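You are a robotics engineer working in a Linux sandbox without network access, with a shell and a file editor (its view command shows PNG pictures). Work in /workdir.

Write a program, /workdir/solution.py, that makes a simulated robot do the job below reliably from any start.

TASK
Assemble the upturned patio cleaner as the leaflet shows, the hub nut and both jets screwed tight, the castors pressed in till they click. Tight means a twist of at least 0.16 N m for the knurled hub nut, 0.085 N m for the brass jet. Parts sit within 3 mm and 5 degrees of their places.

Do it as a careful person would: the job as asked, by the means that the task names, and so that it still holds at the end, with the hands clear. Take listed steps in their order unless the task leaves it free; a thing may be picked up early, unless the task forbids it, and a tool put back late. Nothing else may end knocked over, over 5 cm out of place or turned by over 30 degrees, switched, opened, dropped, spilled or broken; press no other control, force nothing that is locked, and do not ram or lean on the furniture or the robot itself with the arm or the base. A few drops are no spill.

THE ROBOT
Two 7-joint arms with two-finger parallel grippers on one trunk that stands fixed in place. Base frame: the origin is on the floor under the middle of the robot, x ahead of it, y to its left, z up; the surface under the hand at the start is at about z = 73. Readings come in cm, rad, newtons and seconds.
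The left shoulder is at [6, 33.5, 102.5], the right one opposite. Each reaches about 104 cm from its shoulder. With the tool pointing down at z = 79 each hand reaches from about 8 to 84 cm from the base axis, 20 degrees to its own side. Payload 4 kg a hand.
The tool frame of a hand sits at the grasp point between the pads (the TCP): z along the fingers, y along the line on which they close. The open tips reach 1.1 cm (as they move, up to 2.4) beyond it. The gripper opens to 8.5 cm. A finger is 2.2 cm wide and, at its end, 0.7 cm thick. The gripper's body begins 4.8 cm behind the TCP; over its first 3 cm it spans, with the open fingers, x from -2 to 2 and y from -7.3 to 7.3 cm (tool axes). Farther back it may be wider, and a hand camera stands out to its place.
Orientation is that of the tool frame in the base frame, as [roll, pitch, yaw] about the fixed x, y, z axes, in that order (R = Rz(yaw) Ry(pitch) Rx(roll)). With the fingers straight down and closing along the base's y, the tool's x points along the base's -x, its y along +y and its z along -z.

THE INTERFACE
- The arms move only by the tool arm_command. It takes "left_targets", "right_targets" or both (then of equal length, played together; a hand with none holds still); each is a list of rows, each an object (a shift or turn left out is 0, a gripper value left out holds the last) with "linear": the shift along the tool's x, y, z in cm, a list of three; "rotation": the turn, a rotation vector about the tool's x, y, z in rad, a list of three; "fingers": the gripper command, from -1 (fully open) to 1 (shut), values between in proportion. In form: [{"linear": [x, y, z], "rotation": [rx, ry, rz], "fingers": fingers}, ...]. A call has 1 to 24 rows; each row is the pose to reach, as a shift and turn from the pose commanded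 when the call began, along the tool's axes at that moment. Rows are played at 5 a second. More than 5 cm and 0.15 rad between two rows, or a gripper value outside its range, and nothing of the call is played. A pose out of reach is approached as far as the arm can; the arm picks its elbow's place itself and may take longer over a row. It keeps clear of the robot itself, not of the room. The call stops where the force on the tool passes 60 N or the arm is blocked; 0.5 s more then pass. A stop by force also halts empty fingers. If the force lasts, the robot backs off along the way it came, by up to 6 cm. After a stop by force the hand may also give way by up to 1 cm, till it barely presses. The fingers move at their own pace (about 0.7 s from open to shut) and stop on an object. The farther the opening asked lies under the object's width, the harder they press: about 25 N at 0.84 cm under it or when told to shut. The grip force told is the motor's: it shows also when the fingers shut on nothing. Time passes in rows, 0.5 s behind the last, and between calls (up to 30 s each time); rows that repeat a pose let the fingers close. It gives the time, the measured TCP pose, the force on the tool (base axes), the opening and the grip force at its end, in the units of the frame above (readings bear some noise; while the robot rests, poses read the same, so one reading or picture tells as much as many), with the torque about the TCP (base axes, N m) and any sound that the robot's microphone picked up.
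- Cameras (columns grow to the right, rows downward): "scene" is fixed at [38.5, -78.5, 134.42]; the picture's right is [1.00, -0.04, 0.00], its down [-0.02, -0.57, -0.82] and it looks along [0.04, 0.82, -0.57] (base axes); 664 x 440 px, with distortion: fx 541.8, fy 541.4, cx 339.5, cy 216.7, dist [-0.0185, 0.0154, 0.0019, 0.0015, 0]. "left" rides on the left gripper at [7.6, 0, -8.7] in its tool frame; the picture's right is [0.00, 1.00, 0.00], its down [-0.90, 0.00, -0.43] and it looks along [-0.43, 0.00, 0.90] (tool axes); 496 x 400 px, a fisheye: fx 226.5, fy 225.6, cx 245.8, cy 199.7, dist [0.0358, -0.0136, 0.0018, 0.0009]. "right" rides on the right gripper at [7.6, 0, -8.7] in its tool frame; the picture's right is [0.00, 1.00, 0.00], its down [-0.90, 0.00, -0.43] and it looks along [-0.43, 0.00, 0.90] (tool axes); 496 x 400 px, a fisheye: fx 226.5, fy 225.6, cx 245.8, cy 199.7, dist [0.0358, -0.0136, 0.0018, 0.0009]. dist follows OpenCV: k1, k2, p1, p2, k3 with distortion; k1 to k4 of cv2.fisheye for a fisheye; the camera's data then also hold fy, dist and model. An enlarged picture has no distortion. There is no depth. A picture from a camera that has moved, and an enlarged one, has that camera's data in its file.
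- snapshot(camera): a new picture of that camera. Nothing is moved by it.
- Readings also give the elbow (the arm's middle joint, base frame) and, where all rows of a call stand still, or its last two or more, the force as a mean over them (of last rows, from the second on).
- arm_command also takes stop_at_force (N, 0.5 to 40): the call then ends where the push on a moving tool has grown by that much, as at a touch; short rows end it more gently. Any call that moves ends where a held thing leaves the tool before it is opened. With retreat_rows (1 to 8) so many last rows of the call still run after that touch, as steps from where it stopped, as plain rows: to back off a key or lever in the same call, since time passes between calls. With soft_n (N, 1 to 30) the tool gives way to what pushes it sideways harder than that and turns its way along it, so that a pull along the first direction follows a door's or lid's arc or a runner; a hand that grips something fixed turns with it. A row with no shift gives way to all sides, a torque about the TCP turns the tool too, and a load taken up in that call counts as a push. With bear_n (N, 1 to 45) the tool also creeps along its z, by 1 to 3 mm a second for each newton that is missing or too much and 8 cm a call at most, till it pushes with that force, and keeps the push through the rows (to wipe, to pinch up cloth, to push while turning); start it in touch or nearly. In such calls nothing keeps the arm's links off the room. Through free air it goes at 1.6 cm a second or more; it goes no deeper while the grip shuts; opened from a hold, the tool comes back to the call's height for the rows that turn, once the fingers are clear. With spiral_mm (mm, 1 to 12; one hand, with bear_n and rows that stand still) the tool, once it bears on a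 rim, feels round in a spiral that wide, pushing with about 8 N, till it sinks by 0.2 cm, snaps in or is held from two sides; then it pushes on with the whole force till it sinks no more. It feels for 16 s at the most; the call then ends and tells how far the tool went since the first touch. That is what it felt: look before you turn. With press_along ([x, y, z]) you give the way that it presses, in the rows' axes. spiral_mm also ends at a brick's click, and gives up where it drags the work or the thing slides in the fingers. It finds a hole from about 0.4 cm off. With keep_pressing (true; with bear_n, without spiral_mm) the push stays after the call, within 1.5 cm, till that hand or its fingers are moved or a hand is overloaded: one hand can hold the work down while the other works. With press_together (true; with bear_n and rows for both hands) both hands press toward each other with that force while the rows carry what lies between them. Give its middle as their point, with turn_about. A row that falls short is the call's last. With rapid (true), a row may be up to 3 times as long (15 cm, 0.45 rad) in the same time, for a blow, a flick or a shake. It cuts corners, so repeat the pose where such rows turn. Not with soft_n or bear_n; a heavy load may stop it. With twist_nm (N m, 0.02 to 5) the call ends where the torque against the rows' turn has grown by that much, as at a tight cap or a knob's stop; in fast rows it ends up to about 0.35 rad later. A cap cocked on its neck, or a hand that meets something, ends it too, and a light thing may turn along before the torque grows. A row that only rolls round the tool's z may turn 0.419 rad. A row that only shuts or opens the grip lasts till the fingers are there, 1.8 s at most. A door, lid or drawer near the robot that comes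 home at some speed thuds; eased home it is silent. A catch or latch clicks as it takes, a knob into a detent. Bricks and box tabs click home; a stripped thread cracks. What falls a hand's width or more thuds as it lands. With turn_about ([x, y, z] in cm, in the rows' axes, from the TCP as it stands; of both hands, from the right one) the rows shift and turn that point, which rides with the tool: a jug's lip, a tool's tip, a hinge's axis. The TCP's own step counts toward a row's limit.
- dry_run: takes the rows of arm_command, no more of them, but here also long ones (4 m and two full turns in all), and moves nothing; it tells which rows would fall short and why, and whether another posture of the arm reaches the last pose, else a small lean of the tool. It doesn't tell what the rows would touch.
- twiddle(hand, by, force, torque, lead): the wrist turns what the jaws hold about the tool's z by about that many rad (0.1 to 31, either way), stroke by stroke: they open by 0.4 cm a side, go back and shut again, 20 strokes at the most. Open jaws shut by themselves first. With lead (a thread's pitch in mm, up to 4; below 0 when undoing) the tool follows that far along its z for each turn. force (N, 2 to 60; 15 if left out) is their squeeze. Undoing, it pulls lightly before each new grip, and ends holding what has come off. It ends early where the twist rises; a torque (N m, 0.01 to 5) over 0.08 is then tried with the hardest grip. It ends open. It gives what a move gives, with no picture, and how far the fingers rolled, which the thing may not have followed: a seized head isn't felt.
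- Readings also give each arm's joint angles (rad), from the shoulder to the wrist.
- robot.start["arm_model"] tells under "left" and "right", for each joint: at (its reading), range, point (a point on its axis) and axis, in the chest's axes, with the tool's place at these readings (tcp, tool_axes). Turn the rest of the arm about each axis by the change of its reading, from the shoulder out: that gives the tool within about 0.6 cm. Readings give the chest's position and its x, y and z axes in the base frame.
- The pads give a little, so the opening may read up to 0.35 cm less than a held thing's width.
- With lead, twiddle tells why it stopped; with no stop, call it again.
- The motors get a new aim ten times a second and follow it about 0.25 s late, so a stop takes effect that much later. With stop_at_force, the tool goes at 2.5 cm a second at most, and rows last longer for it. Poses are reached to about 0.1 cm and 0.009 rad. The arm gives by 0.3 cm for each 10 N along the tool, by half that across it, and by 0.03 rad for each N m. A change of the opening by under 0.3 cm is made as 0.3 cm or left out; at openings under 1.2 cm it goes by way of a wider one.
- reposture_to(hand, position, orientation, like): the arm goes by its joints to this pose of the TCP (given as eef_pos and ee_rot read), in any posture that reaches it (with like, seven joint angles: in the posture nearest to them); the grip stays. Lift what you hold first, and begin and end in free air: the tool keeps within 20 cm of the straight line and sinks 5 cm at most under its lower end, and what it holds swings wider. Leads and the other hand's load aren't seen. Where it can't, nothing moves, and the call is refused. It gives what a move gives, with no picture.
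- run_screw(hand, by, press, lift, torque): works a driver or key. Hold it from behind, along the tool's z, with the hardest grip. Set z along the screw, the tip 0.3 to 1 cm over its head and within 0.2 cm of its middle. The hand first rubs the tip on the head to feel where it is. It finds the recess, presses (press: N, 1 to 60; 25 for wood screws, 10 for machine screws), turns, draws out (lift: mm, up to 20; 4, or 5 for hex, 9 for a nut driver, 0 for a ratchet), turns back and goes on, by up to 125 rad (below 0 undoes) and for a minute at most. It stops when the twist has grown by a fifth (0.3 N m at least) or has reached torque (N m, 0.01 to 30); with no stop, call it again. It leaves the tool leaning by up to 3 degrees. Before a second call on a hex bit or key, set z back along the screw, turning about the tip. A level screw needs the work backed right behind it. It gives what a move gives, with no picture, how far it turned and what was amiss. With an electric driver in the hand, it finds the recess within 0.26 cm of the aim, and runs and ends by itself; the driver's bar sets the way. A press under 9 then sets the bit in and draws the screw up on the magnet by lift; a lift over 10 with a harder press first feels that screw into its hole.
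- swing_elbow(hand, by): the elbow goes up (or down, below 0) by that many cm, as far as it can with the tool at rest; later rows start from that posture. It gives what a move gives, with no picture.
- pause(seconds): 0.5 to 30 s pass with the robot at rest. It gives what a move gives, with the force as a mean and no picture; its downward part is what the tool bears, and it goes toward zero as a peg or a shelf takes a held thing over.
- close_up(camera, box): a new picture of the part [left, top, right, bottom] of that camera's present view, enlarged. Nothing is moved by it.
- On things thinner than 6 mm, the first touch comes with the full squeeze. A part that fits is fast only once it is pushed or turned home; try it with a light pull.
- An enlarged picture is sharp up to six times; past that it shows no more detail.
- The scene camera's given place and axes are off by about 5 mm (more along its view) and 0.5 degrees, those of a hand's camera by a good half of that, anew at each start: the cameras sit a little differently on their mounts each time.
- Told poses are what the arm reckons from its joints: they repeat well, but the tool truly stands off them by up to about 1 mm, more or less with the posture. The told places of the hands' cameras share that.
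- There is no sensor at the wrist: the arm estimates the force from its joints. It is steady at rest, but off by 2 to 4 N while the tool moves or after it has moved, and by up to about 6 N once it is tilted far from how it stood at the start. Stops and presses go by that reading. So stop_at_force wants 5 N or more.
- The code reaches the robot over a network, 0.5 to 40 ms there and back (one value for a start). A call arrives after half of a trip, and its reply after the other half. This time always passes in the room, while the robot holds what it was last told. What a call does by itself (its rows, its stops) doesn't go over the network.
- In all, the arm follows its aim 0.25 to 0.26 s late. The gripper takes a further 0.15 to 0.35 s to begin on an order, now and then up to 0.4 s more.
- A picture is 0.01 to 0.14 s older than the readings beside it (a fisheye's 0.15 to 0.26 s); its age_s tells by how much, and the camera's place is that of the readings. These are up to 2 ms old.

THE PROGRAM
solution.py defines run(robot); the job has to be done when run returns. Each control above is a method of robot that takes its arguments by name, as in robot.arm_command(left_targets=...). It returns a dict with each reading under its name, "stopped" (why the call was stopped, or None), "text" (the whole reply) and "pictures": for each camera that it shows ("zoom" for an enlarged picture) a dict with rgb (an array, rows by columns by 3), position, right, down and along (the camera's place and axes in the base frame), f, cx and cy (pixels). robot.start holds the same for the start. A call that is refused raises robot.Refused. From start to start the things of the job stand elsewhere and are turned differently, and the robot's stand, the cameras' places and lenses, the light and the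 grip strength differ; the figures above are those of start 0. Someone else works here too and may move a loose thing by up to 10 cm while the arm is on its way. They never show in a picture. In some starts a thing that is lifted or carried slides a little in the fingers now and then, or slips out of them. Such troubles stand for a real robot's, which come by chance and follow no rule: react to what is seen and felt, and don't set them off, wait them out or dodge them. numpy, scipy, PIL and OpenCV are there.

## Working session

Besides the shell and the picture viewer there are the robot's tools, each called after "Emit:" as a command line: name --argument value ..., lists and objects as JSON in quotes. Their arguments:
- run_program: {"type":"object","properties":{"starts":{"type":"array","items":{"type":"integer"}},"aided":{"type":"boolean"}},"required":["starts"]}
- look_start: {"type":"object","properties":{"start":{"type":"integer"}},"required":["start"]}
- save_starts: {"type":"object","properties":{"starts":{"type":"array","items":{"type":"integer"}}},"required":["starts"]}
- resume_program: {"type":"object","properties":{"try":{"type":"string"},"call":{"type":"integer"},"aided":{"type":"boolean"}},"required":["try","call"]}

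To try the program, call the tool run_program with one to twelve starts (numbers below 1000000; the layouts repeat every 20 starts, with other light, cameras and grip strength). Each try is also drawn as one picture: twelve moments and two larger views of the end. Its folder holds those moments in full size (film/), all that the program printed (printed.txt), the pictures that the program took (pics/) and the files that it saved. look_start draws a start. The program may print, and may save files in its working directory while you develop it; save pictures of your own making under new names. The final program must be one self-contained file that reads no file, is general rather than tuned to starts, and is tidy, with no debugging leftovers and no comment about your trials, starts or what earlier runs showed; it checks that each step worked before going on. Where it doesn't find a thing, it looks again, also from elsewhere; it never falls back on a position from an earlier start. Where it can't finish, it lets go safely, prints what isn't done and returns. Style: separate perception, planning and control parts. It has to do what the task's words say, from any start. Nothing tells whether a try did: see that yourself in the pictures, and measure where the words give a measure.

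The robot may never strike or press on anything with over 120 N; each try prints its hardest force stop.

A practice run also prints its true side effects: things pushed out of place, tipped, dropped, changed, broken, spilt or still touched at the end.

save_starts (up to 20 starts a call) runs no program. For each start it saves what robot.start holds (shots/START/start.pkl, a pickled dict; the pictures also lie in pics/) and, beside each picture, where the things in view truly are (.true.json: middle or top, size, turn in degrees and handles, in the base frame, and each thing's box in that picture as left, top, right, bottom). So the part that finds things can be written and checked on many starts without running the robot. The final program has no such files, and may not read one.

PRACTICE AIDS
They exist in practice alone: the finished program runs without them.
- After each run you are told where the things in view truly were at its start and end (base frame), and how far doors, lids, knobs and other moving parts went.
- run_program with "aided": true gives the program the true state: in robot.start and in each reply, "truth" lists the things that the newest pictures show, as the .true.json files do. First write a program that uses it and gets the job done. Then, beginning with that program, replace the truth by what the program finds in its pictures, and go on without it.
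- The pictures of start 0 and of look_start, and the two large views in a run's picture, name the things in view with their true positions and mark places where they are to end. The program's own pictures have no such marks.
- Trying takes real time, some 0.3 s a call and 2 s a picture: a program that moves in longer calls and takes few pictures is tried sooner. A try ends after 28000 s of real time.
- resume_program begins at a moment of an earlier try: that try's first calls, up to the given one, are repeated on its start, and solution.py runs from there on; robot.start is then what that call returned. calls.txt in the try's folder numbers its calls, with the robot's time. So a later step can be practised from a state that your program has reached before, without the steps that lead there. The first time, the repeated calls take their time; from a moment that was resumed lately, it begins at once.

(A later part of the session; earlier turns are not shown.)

```bash
cd /workdir && cat src/f_kinematics.py src/g_planning.py
```

```text
# ======================================================================================
# Planning
# ======================================================================================

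class Kinematics:
    """One arm's joints. All methods work on many postures at once."""

    def __init__(self, model, chest):
        self.at = np.array(model["at"])
        self.limits = np.array(model["range"])
        self.points = apply(chest, model["point"])
        self.axes = unit(np.array(model["axis"])) @ chest[:3, :3].T
        self.tool = chest @ frame(model["tcp"], Rotation.from_matrix(np.transpose(model["tool_axes"])).as_matrix())
        self.easy = np.array([0.0, 0.6, -0.45, 1.6, 0.3, 1.1, 0.0])

    def forward(self, joints):
        """The tool's poses, and a point on each joint's axis with that axis."""
        count = len(joints)
        axes, origin = np.tile(np.eye(3), (count, 1, 1)), np.zeros((count, 3))
        points, directions = np.empty((count, 7, 3)), np.empty((count, 7, 3))
        for joint, (point, axis) in enumerate(zip(self.points, self.axes)):
            points[:, joint], directions[:, joint] = axes @ point + origin, axes @ axis
            angle = (joints[:, joint] - self.at[joint])[:, None, None]
            cross = np.cross(np.eye(3), axis)
            axes = axes @ (np.eye(3) + np.sin(angle) * cross + (1 - np.cos(angle)) * (cross @ cross))
            origin = points[:, joint] - axes @ point
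        poses = np.tile(np.eye(4), (count, 1, 1))
        poses[:, :3, :3], poses[:, :3, 3] = axes @ self.tool[:3, :3], axes @ self.tool[:3, 3] + origin
        return poses, points, directions

    def margin(self, joints):
        """How far the joint nearest its end is from it."""
        return np.minimum(joints - self.limits[:, 0], self.limits[:, 1] - joints).min(-1)

    def solve(self, targets, start=None):
        """Postures for these poses, and the joints' margins (below 0 where out of reach).

        With a start they are the postures nearest to it, else easy ones with the elbow up.
        """
        targets = np.asarray(targets)
        joints = np.tile(self.easy, (len(targets), 1)) if start is None else start + np.zeros((len(targets), 1))
        rounds = 36 if start is None else 10
        for remaining in range(rounds, 0, -1):
            poses, points, axes = self.forward(joints)
            error = np.c_[(targets[:, :3, 3] - poses[:, :3, 3]) / 30,
                          Rotation.from_matrix(targets[:, :3, :3] @ poses[:, :3, :3].transpose(0, 2, 1)).as_rotvec()]
            slopes = np.concatenate([np.cross(axes, poses[:, None, :3, 3] - points) / 30, axes], 2)
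            drift = np.zeros_like(joints)
            if start is None:
                drift[:, 6] = (error[:, 3:] * axes[:, 6]).sum(1)
                if remaining > 4:
                    squeeze = (np.maximum(self.limits[:, 0] + 0.5 - joints, 0)
                               - np.maximum(joints - self.limits[:, 1] + 0.5, 0))
                    drift += 0.9 * squeeze + (self.easy - joints) * (0, 0.1, 0.2, 0, 0.05, 0, 0)
            remainder = error - np.einsum("nj,njk->nk", drift, slopes)
            gram = slopes.transpose(0, 2, 1) @ slopes + 1e-3 * np.eye(6)
            step = drift + (slopes @ np.linalg.solve(gram, remainder[..., None]))[..., 0]
            joints[:, :6] += step[:, :6] / np.maximum(1, abs(step[:, :6]).max(1, keepdims=True) / 0.35)
            joints[:, 6] += step[:, 6]
            if start is None:
                joints[:, 6] = wrap(joints[:, 6])
        return joints, np.where(np.linalg.norm(error, axis=1) < 0.01, self.margin(joints), -1.0)




HOVER = 9.5
PAD_CLEARANCE = 0.09
WRIST = 31.0
DEAD_END = 12.0
EYE = (7.6, 0.0, -8.7)
LEANING_TILTS = (0.0, -0.25, 0.25, -0.5, 0.5)
HINGE_TILT = 0.6
TURNING_TILTS = (0.0, -0.3, 0.3, -0.61, 0.61, -0.785, 0.785, -0.96, 0.96)


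@dataclasses.dataclass(eq=False)
class Goal:
    """A pose to leave a part in: on a seat, or on the table if there is none."""

    pose: np.ndarray
    seat: Seat = None
    cost: float = 0.0


@dataclasses.dataclass(eq=False)
class Grasp:
    """The tool's pose in a part's frame, the part's width there, and how much wider the fingers open.

    A part with a hinge, a frame in its own, swings on the pads about that frame's y till it is the other way up.
    """

    tool: np.ndarray
    width: float
    cost: float = 0.0
    spare: float = 1.4
    hinge: np.ndarray = None

    def swung(self, share=1.0):
        """The tool's pose in the part's frame after this share of the swing."""
        if self.hinge is None:
            return self.tool
        return self.hinge @ turn(y=share * (HINGE_TILT - math.pi)) @ inverse(self.hinge) @ self.tool


@dataclasses.dataclass(eq=False)
class Move:
    arm: object
    part: Thing
    grasp: Grasp
    goal: Goal
    cost: float


def trailing_yaw(deck):
    """The castors' yaw in the deck's frame: along the bar, wheels to the right as in the leaflet."""
    return 0.0 if deck.pose[1, 0] > 0 else math.pi


def seat_goals(bench, seats):
    goals = []
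    for seat in seats:
        for index, yaw in enumerate(yaws(2 if seat.kind is BAR else 24)):
            pose = bench.home(seat) @ turn(z=trailing_yaw(bench.deck)) @ yaw
            goals.append(Goal(pose, seat, 0.3 if seat.kind is CASTOR and index else 0.0))
    return goals


def deepest(axes, offsets, width, floors):
    """For pads shifted across the tool by each offset: how far their tips may reach along it.

    axes is the tool's frame in the part's; floors lists poses of the part, each with a height to stay above.
    """
    depths = np.full(len(offsets), np.inf)
    for pose, floor in floors:
        across, closing, along, height = (pose @ axes)[2]
        room = height + across * offsets - abs(across) * PAD_HALF_WIDTH - abs(closing) * (width / 2 + 1.0) - floor
        depths = np.minimum(depths, room / max(-along, 0.01))
    return depths


def pad_place(grip, axes, floors):
    """Where across and along the fingers the pads cover most of a grip's faces, and how well."""
    offsets = span(-1.0, 1.0, 0.05)
    places = np.c_[offsets, 0 * offsets, np.minimum(deepest(axes, offsets, grip.width, floors), 1.6)]
    half_x, half_z = grip.patch
    faces = apply(inverse(axes) @ grip.place, grid(np.linspace(-half_x, half_x, 5), [0.0],
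                                                   np.linspace(-half_z, half_z, 5)))
    inside = np.minimum(PAD_HALF_WIDTH - abs(faces[:, 0] - places[:, :1]), places[:, 2:] - faces[:, 2])
    cover = np.clip(inside + 0.1, 0, 0.7).mean(1) / 0.7 - 0.03 * abs(offsets)
    return places[cover.argmax()], cover.max()


def firm_grasps(part, goal, floors):
    """The ways to hold a part by its kind's grips, as it lies and in the goal's attitude."""
    turning = likeness(part.pose, goal) < 0.9
    for grip, side in itertools.product(part.kind.grips, (1, -1)):
        across = side * (part.pose @ grip.place)[:3, 1]
        if max(abs(across[2]), abs((goal @ grip.place)[2, 1])) > (0.4 if len(part.kind.grips) == 1 else 0.15):
            continue
        down = unit(across * across[2] - UP)
        upright = frame(apply(part.pose, grip.place[:3, 3]), np.c_[np.cross(across, down), across, down])
        for tilt in TURNING_TILTS if turning else LEANING_TILTS:
            axes = inverse(part.pose) @ upright @ turn(y=tilt)
            if (goal @ axes)[2, 2] < -0.5:
                place, cover = pad_place(grip, axes, floors)
                if cover > 0.15:
                    yield Grasp(axes @ shift(*place) @ shift(z=-tip_depth(grip.width)), grip.width,
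                                2 * (1 - cover) + 2 * (not turning) * tilt ** 2)


def makeshift_grasps(part, goal, floors):
    """The ways to pinch a part between any two opposite spots, good for carrying it to a better place."""
    cloud = part.kind.shape.cloud
    cloud = cloud[::len(cloud) // 2500 + 1]
    for yaw, tilt in itertools.product(np.arange(12) * math.pi / 12, (0.0, -0.3, 0.3, -0.6, 0.6)):
        axes = inverse(part.pose) @ pointing_down(part.middle, yaw) @ turn(y=tilt)
        if (goal @ axes)[2, 2] > -0.5:
            continue
        x, y, z = apply(inverse(axes), cloud).T
        offsets = span(max(x.min(), -4.2), min(x.max(), 4.2), max(0.3, np.ptp(x) / 20))
        for offset, depth in zip(offsets, np.minimum(deepest(axes, offsets, 3.0, floors), z.min() + 3.3)):
            inside = np.minimum(PAD_HALF_WIDTH - abs(x - offset), depth - z)
            between = np.flatnonzero(inside > -0.25)
            if len(between) < 10:
                continue
            low, high = y[between].min(), y[between].max()
            touches = [between[abs(y[between] - side) < 0.05] for side in (low, high)]
            hold = min(np.percentile(inside[touch], 60) for touch in touches)
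            skew = math.dist(*((x[touch].mean(), z[touch].mean()) for touch in touches)) / (high - low + 0.01)
            if hold > 0.3 and skew < 0.3 and 0.7 < high - low < 6.2:
                tool = axes @ shift(offset, (low + high) / 2, depth - tip_depth(high - low))
                cost = 0.8 + 2 * max(0.7 - hold, 0) + 3 * skew + 0.1 * abs(offset) + tilt ** 2
                yield from (Grasp(tool @ side, high - low, cost) for side in yaws(2))


def hinged_grasps(floors):
    """The ways to hold an upturned bar by one boss, with the hand leaning away from the rest of it."""
    for grip, side in itertools.product(BOSS_GRIPS, yaws(2)):
        axes = grip.place @ turn(y=-HINGE_TILT) @ side
        place, cover = pad_place(grip, axes, floors)
        if cover > 0.15:
            yield Grasp(axes @ shift(*place) @ shift(z=-tip_depth(grip.width)), grip.width, 1 - cover, hinge=grip.place)


def grasps(part, ground, goal):
    """The ways to hold a part that keep the pads clear where it lies and at the goal."""
    floors = [(part.pose, ground + PAD_CLEARANCE), (goal.pose, TABLE + PAD_CLEARANCE)]
    if goal.seat:
        return list(firm_grasps(part, goal.pose, [*floors, (np.eye(4), part.kind.keep_off)]))
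    if part.kind is BAR and likeness(part.pose, goal.pose) < -0.5:
        return list(hinged_grasps(floors[:1]))
    return [*firm_grasps(part, goal.pose, floors), *makeshift_grasps(part, goal.pose, floors)]


def tipped(kind, pose, angle):
    """A part's pose on the table after it is tipped toward its nearest rest by up to this angle."""
    rest = max(kind.rests, key=lambda rest: likeness(rest, pose))
    spin = rotation_vector(swing(pose[:3, :3] @ rest[2, :3], UP))
    middle = shift(*apply(pose, kind.middle))
    pose = middle @ turn(*unit(spin) * min(angle, np.linalg.norm(spin))) @ inverse(middle) @ pose
    return raised(pose, TABLE - Thing(kind, pose).bottom)


def fallen(kind, pose):
    """The part as it will lie when it is let go in this pose."""
    nearly = 0.5 < max(likeness(rest, pose) for rest in kind.rests) < 0.98
    return Thing(kind, tipped(kind, pose, math.pi) if nearly else pose)


def descent(pose, tool, hinge):
    """The tool's poses on the way down to a part's pose on the table.

    A hanging bar is lowered in an arc about its far end, which is drawn along a little so that it can't jam.
    """
    if hinge is None:
        return [raised(pose @ tool, height) for height in (HOVER, 1.5)]
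    pivot = shift(*(pose @ hinge)[:3, 3])
    along = unit((pose - pivot)[:3, 3] * (1, 1, 0))
    return [shift(*BAR_SWING * (1.2 * (1 - math.cos(angle)) * along + 0.97 * math.sin(angle) * UP)) @ pivot
            @ turn(*min(angle, 1.3) * np.cross(along, UP)) @ inverse(pivot) @ pose @ tool
            for angle in span(0.09, QUARTER, 0.25)[::-1]]


def resting_poses(part):
    """The poses to lay a part down in: usual ones or half way there, or tipped that way, or else as it lies."""
    kind = part.kind
    best = max(likeness(rest, part.pose) for rest in kind.rests)
    poses = [rest for rest in kind.rests if likeness(rest, part.pose) > best - 1e-6]
    if best < -0.5 and kind is not BAR:
        poses = [fall for fall in kind.falls if abs(likeness(fall, part.pose)) < 0.3]
    if poses:
        yield all_round(poses[0], 12)
    for angle in (0.7, 0.0) if best < 0.9 else ():
        yield all_round(shift(*-part.middle[:2], -TABLE) @ tipped(kind, part.pose, angle), 12)


class Relief:
    """Heights over the table of what a hand has to keep off."""

    def __init__(self, things, clutter, spared=()):
        heights = np.zeros(MAP_SIZE, np.float32)
        for thing in things:
            points = apply(thing.pose, thing.kind.shape.cloud)
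            np.maximum.at(heights, map_cells(points), (points[:, 2] - TABLE).astype(np.float32))
        self.everything = cv2.dilate(np.maximum(heights, clutter), disc(1.0 / MAP_CELL))
        for point, radius in spared:
            cv2.circle(heights, tuple(int(cell) for cell in map_cells(point))[::-1], round(radius / MAP_CELL), 0.0, -1)
        self.tight = cv2.dilate(heights, disc(0.2 / MAP_CELL))
        self.roomy = cv2.dilate(heights, disc(0.8 / MAP_CELL))
        self.clutter = cv2.dilate(clutter, disc(0.4 / MAP_CELL))

    def cost(self, points):
        """Infinite if these points touch something, else more the less room they have."""
        cells, heights = map_cells(points), points[:, 2] - TABLE
        tight, roomy, clutter = ((layer[cells] - heights).max() for layer in (self.tight, self.roomy, self.clutter))
        return math.inf if tight > -0.02 else 1.5 * min(max(roomy, 0), 1) + 2.0 * min(max(clutter, 0), 4)

    def headroom(self, points):
        return (points[..., 2] - TABLE - self.everything[map_cells(points)]).min()


def spread(poses, points):
    """The points as carried by each of the poses."""
    return points @ poses[:, :3, :3].transpose(0, 2, 1) + poses[:, None, :3, 3]


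def in_line(tools, pose):
    """Which of the tool poses lie about straight above or below this one."""
    cosines = ((tools[:, :3, :3] * pose[:3, :3]).sum((1, 2)) - 1) / 2
    return (np.hypot(*(tools[:, :2, 3] - pose[:2, 3]).T) < 1.5) & (cosines > math.cos(0.14))


class Planner:
    """Chooses arms, grasps and ways for one state of the bench."""

    def __init__(self, bench, without=None, seats=()):
        self.bench = bench
        self.relief = Relief([thing for thing in bench.things if thing is not without], bench.clutter,
                             [(bench.home(seat)[:3, 3], 1.3 if seat.kind is JET else 2.35) for seat in seats])
        self.placings = {}

    def costs(self, arm, tools, widths, spare=0.0):
        """The cost of coming straight down to each of these tool poses; infinite where that can't be done."""
        tools = np.array(tools)
        costs = np.array([self.relief.cost(apply(tool, hand_points(round(width, 1), round(width + spare, 1))))
                          for tool, width in zip(tools, np.broadcast_to(widths, len(tools)))])
        wrists = tools[:, :3, 3] - WRIST * tools[:, :3, 2]
        costs[(wrists[:, 0] < 18) | (arm.sign * wrists[:, 1] < -36)] = np.inf
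        free = np.flatnonzero(np.isfinite(costs))
        if len(free):
            above = shift(z=HOVER) @ tools[free]
            joints, margin = arm.kinematics.solve(above)
            margin = np.minimum(margin, arm.kinematics.solve(tools[free], joints)[1])
            eyes = spread(above, np.array([EYE]))[:, 0] - tools[free, :3, 3]
            steepness = np.arccos(unit(eyes)[:, 2])
            mishaps = sum(in_line(tools[free], pose) for pose in arm.mishaps)
            costs[free] += (np.where(margin < 0.12, np.inf, 3 * np.maximum(0.5 - margin, 0))
                            + 0.5 * (1 + tools[free, 2, 2]) + 0.6 * np.maximum(steepness - 0.6, 0)
                            + 0.04 * abs(joints - arm.joints).sum(1) - 0.5 * in_line(tools[free], arm.pose)
                            + 0.01 * np.maximum(-arm.sign * wrists[free, 1], 0) + 1.0 * mishaps)
        return costs

    def arc_costs(self, arm, ways):
        """The cost of following each of these rows of tool poses."""
        joints, margin = None, np.inf
        for poses in ways.swapaxes(0, 1):
            joints, reached = arm.kinematics.solve(poses, joints)
            margin = np.minimum(margin, reached)
        headroom = np.array([self.relief.headroom(spread(way[:-1], hand_points(2.0))) for way in ways])
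        return np.where((margin > 0.15) & (headroom > 0.5), 3 * np.maximum(0.5 - margin, 0), np.inf)

    def placing(self, arm, grasp, goals):
        """The best goal for a part held in this grasp, and its cost."""
        tool = grasp.swung()
        key = (arm.side, (tool.round(2) + 0.0).tobytes(), id(goals))
        if key not in self.placings:
            tools = [raised(goal.pose @ tool, goal.seat.slack if goal.seat else 0.0) for goal in goals]
            costs = self.costs(arm, tools, grasp.width, 1.0) + [goal.cost for goal in goals]
            if grasp.hinge is not None:
                costs += self.arc_costs(arm, np.array([descent(goal.pose, tool, grasp.hinge) for goal in goals]))
            self.placings[key] = (goals[costs.argmin()], costs.min(), goals)
        return self.placings[key][:2]

    def transfer(self, arms, part, goals):
        """The cheapest way to take a part to one of the goals in one go, or None."""
        ground = part.bottom + 0.15 if self.bench.is_aloft(part) else self.bench.ground(part.middle)
        for height in (0.0, 0.5):
            move = self.cheapest(arms, part, grasps(part, ground + height, goals[0]), goals)
            if move:
                return move
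        return None

    def cheapest(self, arms, part, options, goals):
        """The cheapest move with one of these grasps, or None."""
        moves = []
        for arm, (spare, extra) in itertools.product(arms if options else (), ((1.4, 0.0), (0.7, 0.7))):
            if any(move.cost < 1.5 + extra for move in moves if move.arm is arm):
                continue
            costs = self.costs(arm, [part.pose @ grasp.tool for grasp in options],
                               [grasp.width for grasp in options], spare)
            costs += [grasp.cost + extra + 0.2 * arm.parked for grasp in options]
            for index in np.argsort(costs)[:6]:
                if np.isfinite(costs[index]):
                    goal, cost = self.placing(arm, options[index], goals)
                    grasp = dataclasses.replace(options[index], spare=spare)
                    moves.append(Move(arm, part, grasp, goal, costs[index] + cost))
        return min((move for move in moves if np.isfinite(move.cost)), key=lambda move: move.cost, default=None)

    def free_places(self, kind, poses, near):
        """Rounds of places on the table for a part, one in each of these poses, the roomiest and nearest first."""
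        room = cv2.distanceTransform((self.relief.everything == 0).astype(np.uint8), cv2.DIST_L2, 5) * MAP_CELL
        spots = grid(span(26, 64, 1.0), span(-32, 36, 1.0), [TABLE])
        outline = kind.shape.cloud[::len(kind.shape.cloud) // 150]
        rooms = np.array([room[map_cells(spots[:, None] + apply(pose, outline))].min(1) for pose in poses])
        worths = np.where(rooms > 0.5, np.minimum(rooms, 4.0) - 0.05 * np.linalg.norm(spots - near, axis=1), -np.inf)
        for _ in range(5):
            best = spots[worths.argmax(1)]
            yield [shift(*spot) @ pose for spot, pose, worth in zip(best, poses, worths.max(1)) if worth > -np.inf]
            worths[np.linalg.norm(spots - best[:, None], axis=2) < 10] = -np.inf

    def detour(self, arms, part, goals):
        """The cheapest way to put a part where it can better be taken to the goals from, with its choice of stops."""
        for poses in resting_poses(part):
            stops, move = [], None
            for places in self.free_places(part.kind, poses, part.middle):
                onward = [self.transfer(arms, fallen(part.kind, pose), goals) for pose in places]
                stops = stops + [Goal(pose, cost=move.cost if move else DEAD_END) for pose, move in zip(places, onward)]
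                move = self.transfer(arms, part, stops) if stops else None
                if move and move.cost < 8.0:
                    break
            if move:
                return move, stops
        return None, []

    def route(self, arm, target):
        """How far to rise before crossing to a pose, and the postures to cross through; None if out of reach."""
        points, best = arm.bulk, None
        for height in (0.0, 12.0, 17.0, 22.0, 28.0):
            rises = [max(0.0, TABLE + height - apply(pose, points)[:, 2].min()) for pose in (arm.pose, target)]
            start, start_margin = arm.kinematics.solve([raised(arm.pose, rises[0])], arm.joints)
            end, end_margin = arm.kinematics.solve([raised(target, rises[1])])
            if start_margin[0] < -0.3 or end_margin[0] < 0:
                continue
            way = arm.kinematics.forward(np.linspace(start[0], end[0], 30))[0]
            headroom = self.relief.headroom(spread(way, points))
            ends = min(self.relief.headroom(apply(pose, points)) for pose in (arm.pose, target))
            if best is None or headroom > best[0] + 0.5:
                steps = max(1, math.ceil((abs(end - start)[0] / (0.7, 0.7, 0.7, 0.7, 0.7, 0.7, 1.7)).max()))
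                best = headroom, rises, np.linspace(start[0], end[0], steps + 1)[1:]
            if headroom > min(2.0, ends - 0.3):
                break
        return best and best[1:]
```

```bash
cd /workdir && cat src/i_task.py
```

```text
# ======================================================================================
# The job
# ======================================================================================

SURVEY_HEIGHT = 98.0
STATIONS = {"left": [(35, 31), (59, 31), (59, 11), (35, 11)], "right": [(35, -28), (59, -28), (59, -9), (35, -9)]}
SURVEY_SHIFTS = [(0, 0), (-3, 4), (-1, -4)]
SETBACKS_ALLOWED = 6


class Job:
    def __init__(self, robot):
        self.link = Link(robot)
        self.arms = [Arm(self.link, side) for side in STATIONS]
        self.bench = Bench()
        self.done = set()
        self.seen = set()
        self.searched = set()
        self.touched_up = set()
        self.clicks_before = {}
        self.surveys = 0
        self.stale = True
        self.errand = None

    # Getting about

    def park(self, arm):
        if not arm.parked:
            self.cross(arm, pointing_down((32, arm.sign * 50, 104), math.pi))
            arm.parked = True

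    def cross(self, arm, target):
        route = Planner(self.bench).route(arm, target)
        if route is None:
            raise Setback(f"the {arm.side} arm can't reach its pose", changed=False)
        arm.cross(*route, target)

    def lift(self, arm):
        """Rise until the hand and its load are above the deck and all on it."""
        arm.rise(TABLE + HOVER - apply(arm.pose, arm.bulk)[:, 2].min())

    def travel(self, arm, target):
        """Go to a pose over the table, with the other arm out of the way."""
        for other in self.arms:
            if other is not arm:
                self.lift(other)
                self.park(other)
        self.errand = arm, target
        if math.hypot(*difference(arm.pose, target)[:2]) < 1.5 and angle_between(arm.pose, target) < 0.2:
            arm.reach(target)
            return
        self.lift(arm)
        spare = max(0.0, TABLE + HOVER - apply(target, arm.bulk)[:, 2].min())
        self.cross(arm, raised(target, spare))
        if spare > 0.3:
            arm.reach(target)

    # Looking

    def survey(self):
        """Look over the whole table, each time from other places."""
        offset = SURVEY_SHIFTS[self.surveys % len(SURVEY_SHIFTS)]
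        self.surveys += 1
        wide, close = [], []
        for arm in sorted(self.arms, key=lambda arm: arm.parked):
            for station in STATIONS[arm.side]:
                below = np.r_[np.add(station, offset), TABLE]
                self.travel(arm, pointing_down((below[0] - EYE[0], below[1], SURVEY_HEIGHT), math.pi))
                if not arm.load:
                    arm.set_gap(OPEN)
                    if arm.mount_match < 0.88:
                        arm.calibrate()
                wide.append(arm.look(below, 18.5))
                close += [arm.look(below + corner, 9.0) for corner in grid((-6.5, 6.5), (-5.5, 5.5), [0.0])]
                for view in wide[-1:] + close[-4:] if arm.load else ():
                    view.paint(view.clear, apply(arm.pose, arm.load.bulk), 0, 0.4)
        missing = [seat.kind for step in STEPS for seat in step if seat not in self.bench.fitted]
        for arm in self.arms:
            if arm.load:
                missing.remove(arm.load.kind)
        self.searched.clear()
        if not self.bench.update(wide, close, {kind: missing.count(kind) for kind in missing}):
            raise Setback("the deck isn't to be seen")
        self.stale = False

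    def look_at_part(self, arm, part, afresh):
        """Bring a loose part's pose up to date from where the hand is; afresh, all its poses are weighed anew."""
        kind = part.kind
        view = arm.look(part.middle, kind.radius + 1.8)
        screens = [thing.screen for thing in self.bench.things if thing is not part and thing.away(part.middle) < 20]
        seen = settle(kind, part.pose, [view], screens, (0.2, 0.12, 0.07, 0.04, 0.025, 0.02))
        if afresh or seen.score < 0.6:
            tile = np.r_[part.middle[:2], self.bench.ground(part.middle)]
            poses = [*kind.rests, *kind.perches, *kind.falls]
            seen = likeliest(seen, *search(kind, poses, [view], [tile], 1.5, screens))
        tumbled = settle(kind, seen.pose, [view], screens, tumbled=True)
        if max(seen.score, tumbled.score) < 0.6:
            tumbled = likeliest(tumbled, find_tumbled(part, view, screens))
        if tumbled.score > max(0.55, seen.score + 0.05):
            seen = self.bench.surfaced(tumbled, view)
        if seen.score < 0.45:
            self.bench.mirages.append(part)
            raise Setback(f"the {kind.name} isn't where it was seen")
        part.pose, part.score = seen.pose, seen.score

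    def look_in_hand(self, arm):
        held = arm.held
        seen = find_held(held.kind, held.pose, arm.pose, arm.look(held.middle, min(held.kind.radius + 1.0, 6.0)))
        if seen.score < 0.35:
            raise Setback(f"the {held.kind.name} can't be made out in the fingers", changed=False)
        arm.load.grasp.tool = inverse(seen.pose) @ arm.pose

    def look_at_seat(self, arm, seat, covered=False):
        """Bring the deck's pose up to date, as this arm sees it at a seat, covered or not; gives the close picture."""
        bench = self.bench
        screens = [arm.held.screen] if arm.load else []
        if not bench.follow_deck(arm.look((bench.deck.pose + bench.home(seat))[:3, 3] / 2, 14.0), screens):
            raise Setback("the deck isn't where it was seen")
        view = arm.look(bench.home(seat)[:3, 3] + UP, 3.8)
        screens.append((Shape(BOWL), bench.deck.pose))
        if seat in bench.fitted:
            screens.append(bench.part_on(seat).screen)
        place = bench.place(seat)[:3, 3]
        for reach in (0.3, 1.0):
            pose, score = find_near(bench.assembly(seat), bench.deck.pose, place, view, screens, reach)
            if score > 0.4:
                bench.deck.pose = shift(*apply(pose, place) - bench.home(seat)[:3, 3]) @ bench.deck.pose
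                bench.vote_on_key(pose, view, screens)
                return view
            if covered:
                return view
        raise Setback(f"the {seat.kind.name}'s seat can't be made out")

    def inspect(self, arm, seat):
        """Look how the part stands on its seat, and note that; gives its height over its place."""
        bench = self.bench
        view = self.look_at_seat(arm, seat, covered=True)
        screens = [(Shape(BOWL, *bench.assembly(seat).solids), bench.deck.pose)]
        seen = find_seated(seat, bench.home(seat), heading(bench.fitted.pop(seat)[:3, 0]), view, screens)
        if seen.score < 0.4:
            raise Missing(f"the {seat.kind.name} isn't on its seat")
        stance = inverse(bench.home(seat)) @ seen.pose
        if math.hypot(*stance[:2, 3]) > 0.35 or stance[2, 3] > seat.slack + 0.35 or lean(stance) > 0.15:
            bench.loose.append(seen)
            raise Setback(f"the {seat.kind.name} doesn't sit right", changed=False)
        yaw = 0.0 if seat.kind is BAR else heading(stance[:3, 0])
        bench.fitted[seat] = shift(z=np.clip(stance[2, 3], 0, seat.slack)) @ turn(z=yaw)
        self.seen.add(seat)
        return stance[2, 3]

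    def visit(self, seat):
        """Go and inspect a seat."""
        over = self.bench.home(seat)[:3, 3] + (seat.kind.radius if seat.kind is CASTOR else 0.0) * UP + 6.0 * UP
        arm, _ = self.come_over(seat, [pointing_down(over, index * math.pi / 6) for index in range(12)], 4.0)
        arm.set_gap(4.0)
        self.inspect(arm, seat)

    def look_for_strays(self, seats):
        """Look whether a part stands on a seat unnoticed, if one is missing or was lost there; tells whether so."""
        loose = [part for part in self.bench.loose if part.kind is seats[0].kind]
        for seat in seats:
            if seat not in self.searched and (seat in self.clicks_before or len(loose) < len(seats)):
                self.searched.add(seat)
                self.seen.discard(seat)
                self.clicks_before.setdefault(seat, self.link.clicks)
                self.bench.fitted[seat] = np.eye(4)
                with contextlib.suppress(Missing):
                    self.visit(seat)
                    return True
        return False

    # Handling

    def choose(self, seats):
        """A loose part for one of these seats, and the goals of its next move."""
        parts = [part for part in self.bench.loose if part.kind is seats[0].kind]
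        if not parts:
            raise Setback(f"no {seats[0].kind.name} is to be seen")
        goals = seat_goals(self.bench, seats)
        planners = [(Planner(self.bench, part, seats), part) for part in parts]
        options = [(planner.transfer(self.arms, part, goals), goals) for planner, part in planners]
        for planner, part in planners:
            if not any(move and move.cost < 4.5 for move, _ in options):
                options.append(planner.detour(self.arms, part, goals))
        options = [(move, goals) for move, goals in options if move]
        if not options:
            raise Setback(f"there is no way to take the {seats[0].kind.name}")
        return min(options, key=lambda option: option[0].cost)

    def pick(self, move, goals, seats):
        """Close in on a part, looking on the way, and take it."""
        arm, part = move.arm, move.part
        heights = [HOVER, 3.0]
        for _ in range(6):
            aimed = part.pose @ move.grasp.tool
            self.travel(arm, raised(aimed, heights[0]))
            high = heights.pop(0) == HOVER
            arm.set_gap(OPEN if high else move.grasp.width + move.grasp.spare)
            self.look_at_part(arm, part, afresh=high)
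            move = Planner(self.bench, part, seats).transfer([arm], part, goals)
            if move is None:
                raise Setback(f"the {part.kind.name} lies otherwise than planned for", changed=False)
            tool = part.pose @ move.grasp.tool
            if distance(tool, aimed) > 1.5 or angle_between(tool, aimed) > 0.2:
                heights = [HOVER, 3.0]
            if not heights:
                break
        else:
            raise Setback(f"the {part.kind.name} doesn't look the same twice")
        arm.set_gap(move.grasp.width + move.grasp.spare)
        arm.reach(raised(tool, 2.0))
        if not arm.touch_down(tool, 0.4, 7.0):
            raise Setback(f"a finger met something at the {part.kind.name}")
        centred = arm.pose @ shift(y=(inverse(arm.pose) @ tool)[1, 3])
        grasp = dataclasses.replace(move.grasp, tool=inverse(part.pose) @ centred)
        arm.set_gap(0.0)
        if not -0.45 < arm.gap - grasp.width < 0.3:
            raise Setback(f"the fingers missed the {part.kind.name}")
        self.bench.loose.remove(part)
        arm.load = Load(part.kind, grasp, part.pose)
        self.lift(arm)
        return arm

    def let_go(self, arm):
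        """Open the fingers a little, and rise clear of the part."""
        arm.set_gap(arm.gap + 1.1)
        closing = arm.pose[:3, 1]
        arm.line(shift(*4.0 * unit(UP - closing * closing[2])) @ arm.pose, 2.0)

    def lay_down(self, arm, goals):
        """Put the held part on the table, in one of these poses if it can be."""
        kind, grasp = arm.load.kind, arm.load.grasp
        goal, cost = Planner(self.bench).placing(arm, grasp, goals)
        pose, tool = (goal.pose, grasp.swung()) if np.isfinite(cost) else (arm.load.origin, grasp.tool)
        start, *way = descent(pose, tool, grasp.hinge)
        self.travel(arm, start)
        for waypoint in way:
            arm.reach(waypoint)
        if not arm.touch_down(raised(pose @ tool, -0.05), 0.2, 6.0) and distance(arm.pose, pose @ tool) > 1.0:
            raise Setback(f"something lies where the {kind.name} was to go")
        self.bench.loose.append(fallen(kind, pose))
        self.let_go(arm)

    def aim(self, arm, seats):
        """Carry the held part to just over a seat, looking at both on the way; gives the goal."""
        def best_goal():
            goal, cost = Planner(self.bench, seats=seats).placing(arm, arm.load.grasp, seat_goals(self.bench, seats))
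            if not np.isfinite(cost):
                raise Setback(f"the {arm.load.kind.name} can't be fitted as it is held", changed=False)
            return goal

        goal, near = best_goal(), False
        for _ in range(6):
            seats = [goal.seat]
            aimed = goal.pose @ arm.load.grasp.tool
            self.travel(arm, raised(aimed, goal.seat.entry + 2.0 if near else TABLE + HOVER - goal.pose[2, 3]))
            self.look_in_hand(arm)
            self.look_at_seat(arm, goal.seat, covered=near)
            goal = best_goal()
            tool = goal.pose @ arm.load.grasp.tool
            if near and distance(tool, aimed) < 0.4 and angle_between(tool, aimed) < 0.1:
                return goal
            near = distance(tool, aimed) < 1.5 and angle_between(tool, aimed) < 0.2
        raise Setback(f"the {arm.load.kind.name} can't be lined up with its seat", changed=False)

    def insert(self, arm, seats):
        """Set the held part on one of the seats, as far as it goes without fastening, and let go."""
        goal = self.aim(arm, seats)
        seat, home = goal.seat, goal.pose @ arm.load.grasp.tool

        def height():
            return arm.pose[2, 3] - home[2, 3] - seat.slack

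        self.clicks_before[seat] = self.link.clicks
        self.seen.discard(seat)
        self.searched.add(seat)
        arm.reach(raised(home, seat.entry + 0.35), 1.0)
        arm.line(raised(home, seat.slack - 0.15), 0.1 if seat.twist else 0.25, touch=6.0)
        if not seat.twist:
            for spiral in (None, 4.0, 4.0, 4.0):
                if height() > 0.3:
                    arm.bear(9.0, 3 if spiral else 14, spiral)
            if height() > 0.3:
                raise Setback(f"the {seat.kind.name} doesn't go onto its seat", changed=False)
            if seat.kind is not CASTOR:
                arm.bear(15.0, 8)
        self.bench.fitted[seat] = inverse(self.bench.home(seat)) @ arm.held.pose
        self.let_go(arm)
        return seat

    def come_over(self, seat, tools, gap, spare=0.0):
        """Bring a hand over a fitted part, above the cheapest of these tool poses; gives the arm and its index."""
        planner = Planner(self.bench, seats=[seat])
        costs = np.array([planner.costs(arm, tools, gap, spare) + arm.parked for arm in self.arms])
        if not np.isfinite(costs.min()):
            raise Setback(f"no hand can get at the {seat.kind.name}", changed=False)
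        side, index = np.unravel_index(costs.argmin(), costs.shape)
        self.travel(self.arms[side], raised(tools[index], 5.0))
        return self.arms[side], index

    def screw(self, seat):
        """Screw a part down until its twist is reached."""
        bench, width = self.bench, seat.kind.grips[0].width
        height = (0.9 if seat.kind is JET else 0.4) + tip_depth(width)

        def tools():
            yaw = heading(bench.part_on(seat).pose[:3, 0])
            return [pointing_down(bench.home(seat)[:3, 3] + height * UP, yaw + side * math.pi / 3) for side in range(6)]

        for _ in range(6):
            arm, _ = self.come_over(seat, tools(), width, 1.2)
            self.inspect(arm, seat)
            tool = min(tools(), key=lambda tool: angle_between(tool, arm.pose))
            arm.set_gap(width + 1.2)
            arm.reach(raised(tool, 2.5))
            for _ in range(3):
                arm.reach(frame(tool[:3, 3], arm.pose), 0.5, touch=8.0)
                tight = arm.twiddle(7.0, seat.twist) and arm.twiddle(1.0, seat.twist)
                arm.set_gap(width + 1.2)
                if tight:
                    break
            arm.rise(5.0)
            if self.inspect(arm, seat) < 0.22 and tight:
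                return
        raise Setback(f"the {seat.kind.name} doesn't screw down", changed=False)

    def swivel(self, seat):
        """Turn a castor that stands in its socket, by its wheel's faces, till it trails as the leaflet shows."""
        bench, width = self.bench, 1.26

        def tool(yaw):
            pose = bench.part_on(seat).pose
            return pointing_down(pose[:3, 3] + (WHEEL[2, 3] + 0.7 + tip_depth(width)) * UP, heading(pose[:3, 0]) + yaw)

        def error():
            return wrap(trailing_yaw(bench.deck) - heading(bench.fitted[seat][:3, 0]))

        for _ in range(3):
            if abs(error()) < 0.05:
                return
            arm, side = self.come_over(seat, [tool(0.0), tool(math.pi)], width + 1.2)
            self.inspect(arm, seat)
            start, sweep = tool(side * math.pi), error()
            room = arm.kinematics.limits[6] - arm.joints[6]
            sweep = np.clip(sweep, 0.15 - room[1], -0.15 - room[0])
            arm.set_gap(width + 1.2)
            arm.reach(raised(start, 1.5))
            arm.reach(start, 0.5, touch=8.0)
            arm.set_gap(width - 0.3)
            for _ in range(2):
                arm.line(arm.pose @ turn(z=-sweep / 2), touch=15.0)
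            bench.fitted[seat] = bench.fitted[seat] @ turn(z=sweep)
            self.let_go(arm)
            self.inspect(arm, seat)

    def press(self, seat):
        """Press a castor's wheel with the shut fingers until it clicks."""
        def tool(yaw):
            top = apply(self.bench.part_on(seat).pose, (-0.6, 0, WHEEL[2, 3] + 1.5))
            return pointing_down(top + tip_depth(0.0) * UP, yaw)

        angles = np.arange(12) * math.pi / 6
        arm, index = self.come_over(seat, [raised(tool(yaw), 0.2) for yaw in angles], 0.0)
        arm.set_gap(4.0)
        self.inspect(arm, seat)
        for force in (30.0, 37.0, 44.0):
            arm.set_gap(0.0)
            arm.reach(raised(tool(angles[index]), 0.6), 1.0)
            arm.line(raised(tool(angles[index]), -0.3), 0.15, touch=6.0)
            arm.bear(force, 16)
            arm.reach(raised(tool(angles[index]), 5.0), touch=None)
            arm.set_gap(4.0)
            if self.inspect(arm, seat) < 0.25 and self.link.clicks > self.clicks_before[seat]:
                return
        raise Setback("the castor doesn't click", changed=False)

    def centre_bar(self, seat):
        """Shut the fingers on the bar's tube where it should be, which takes up its play on the key."""
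        bench = self.bench

        def tools():
            middle = bench.deck.pose @ seat.place
            return [pointing_down(apply(middle, (x, 0, 0.1 + tip_depth(1.0))), heading(middle[:3, 0]) + yaw)
                    for x in (-5.0, 5.0) for yaw in (0.0, math.pi)]

        for _ in range(2):
            if abs(bench.bar_play) < 0.025:
                return
            arm, index = self.come_over(seat, [raised(tool, 1.5) for tool in tools()], 3.2)
            arm.set_gap(3.2)
            self.look_at_seat(arm, seat, covered=True)
            arm.reach(raised(tools()[index], 2.5))
            arm.reach(tools()[index], 0.5, touch=8.0)
            arm.set_gap(0.9)
            self.let_go(arm)
            self.lift(arm)
            self.look_at_seat(arm, seat, covered=True)

    # The steps

    def once(self, touch_up, seat):
        """Make one attempt at something that the job can do without."""
        if seat not in self.touched_up:
            self.touched_up.add(seat)
            touch_up(seat)

    def advance(self, step):
        """Do the next piece of work on one of the leaflet's steps."""
        started = [seat for seat in step if seat in self.bench.fitted and seat not in self.done]
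        if not started:
            seats = [seat for seat in step if seat not in self.done]
            if self.look_for_strays(seats):
                return
            move, goals = self.choose(seats)
            arm = self.pick(move, goals, seats)
            if move.goal.seat is None:
                self.lay_down(arm, goals)
                return
            started = [self.insert(arm, seats)]
            self.inspect(arm, started[0])
        seat = started[0]
        if seat not in self.seen:
            self.visit(seat)
        if seat.twist:
            self.screw(seat)
            if seat.kind is JET and self.done.union([seat]).issuperset(step):
                self.once(self.centre_bar, STEPS[2][0])
        elif seat.kind is CASTOR:
            self.once(self.swivel, seat)
            self.press(seat)
        self.done.add(seat)
        print(f"Fitted: {seat.kind.name}")

    def raise_hands(self):
        """Let go of what a hand has no hold on, and rise clear of the table."""
        for arm in self.arms:
            if not arm.load and arm.pose[2, 3] < TABLE + HOVER and arm.gap > 0.5:
                arm.set_gap(arm.gap + 0.6)
            self.lift(arm)

    def empty_hands(self):
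        for arm in self.arms:
            if arm.load:
                planner, part = Planner(self.bench), Thing(arm.load.kind, arm.load.origin)
                goals = [Goal(pose, cost=2.0 * rank) for rank, poses in enumerate(resting_poses(part))
                         for places in planner.free_places(part.kind, poses, part.middle) for pose in places]
                self.lay_down(arm, goals or [Goal(part.pose)])

    def work(self):
        """Take the steps in their order, recovering from setbacks while there is hope."""
        upset = False
        for step in STEPS:
            setbacks = 0
            for _ in range(8 * len(step) + SETBACKS_ALLOWED):
                if self.done.issuperset(step) or setbacks > SETBACKS_ALLOWED:
                    break
                try:
                    if upset:
                        self.raise_hands()
                    if self.stale:
                        self.survey()
                    self.empty_hands()
                    upset, self.errand = False, None
                    self.advance(step)
                except Setback as setback:
                    print(f"Setback: {setback}")
                    if self.errand:
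                        self.errand[0].mishaps.append(self.errand[1])
                    setbacks, upset = setbacks + 1, True
                    self.stale |= setback.changed
            if not self.done.issuperset(step):
                return

    def finish(self):
        """Leave the hands empty and clear, and tell what isn't done."""
        for tidy in (self.raise_hands, self.empty_hands, self.raise_hands,
                     *(functools.partial(self.park, arm) for arm in self.arms)):
            try:
                tidy()
            except Setback as setback:
                print(f"Setback: {setback}")
        missing = [seat.kind.name for step in STEPS for seat in step if seat not in self.done]
        print(f"Not done: {', '.join(missing)}" if missing else "The patio cleaner is assembled.")


def run(robot):
    job = Job(robot)
    try:
        job.work()
    finally:
        job.finish()
```

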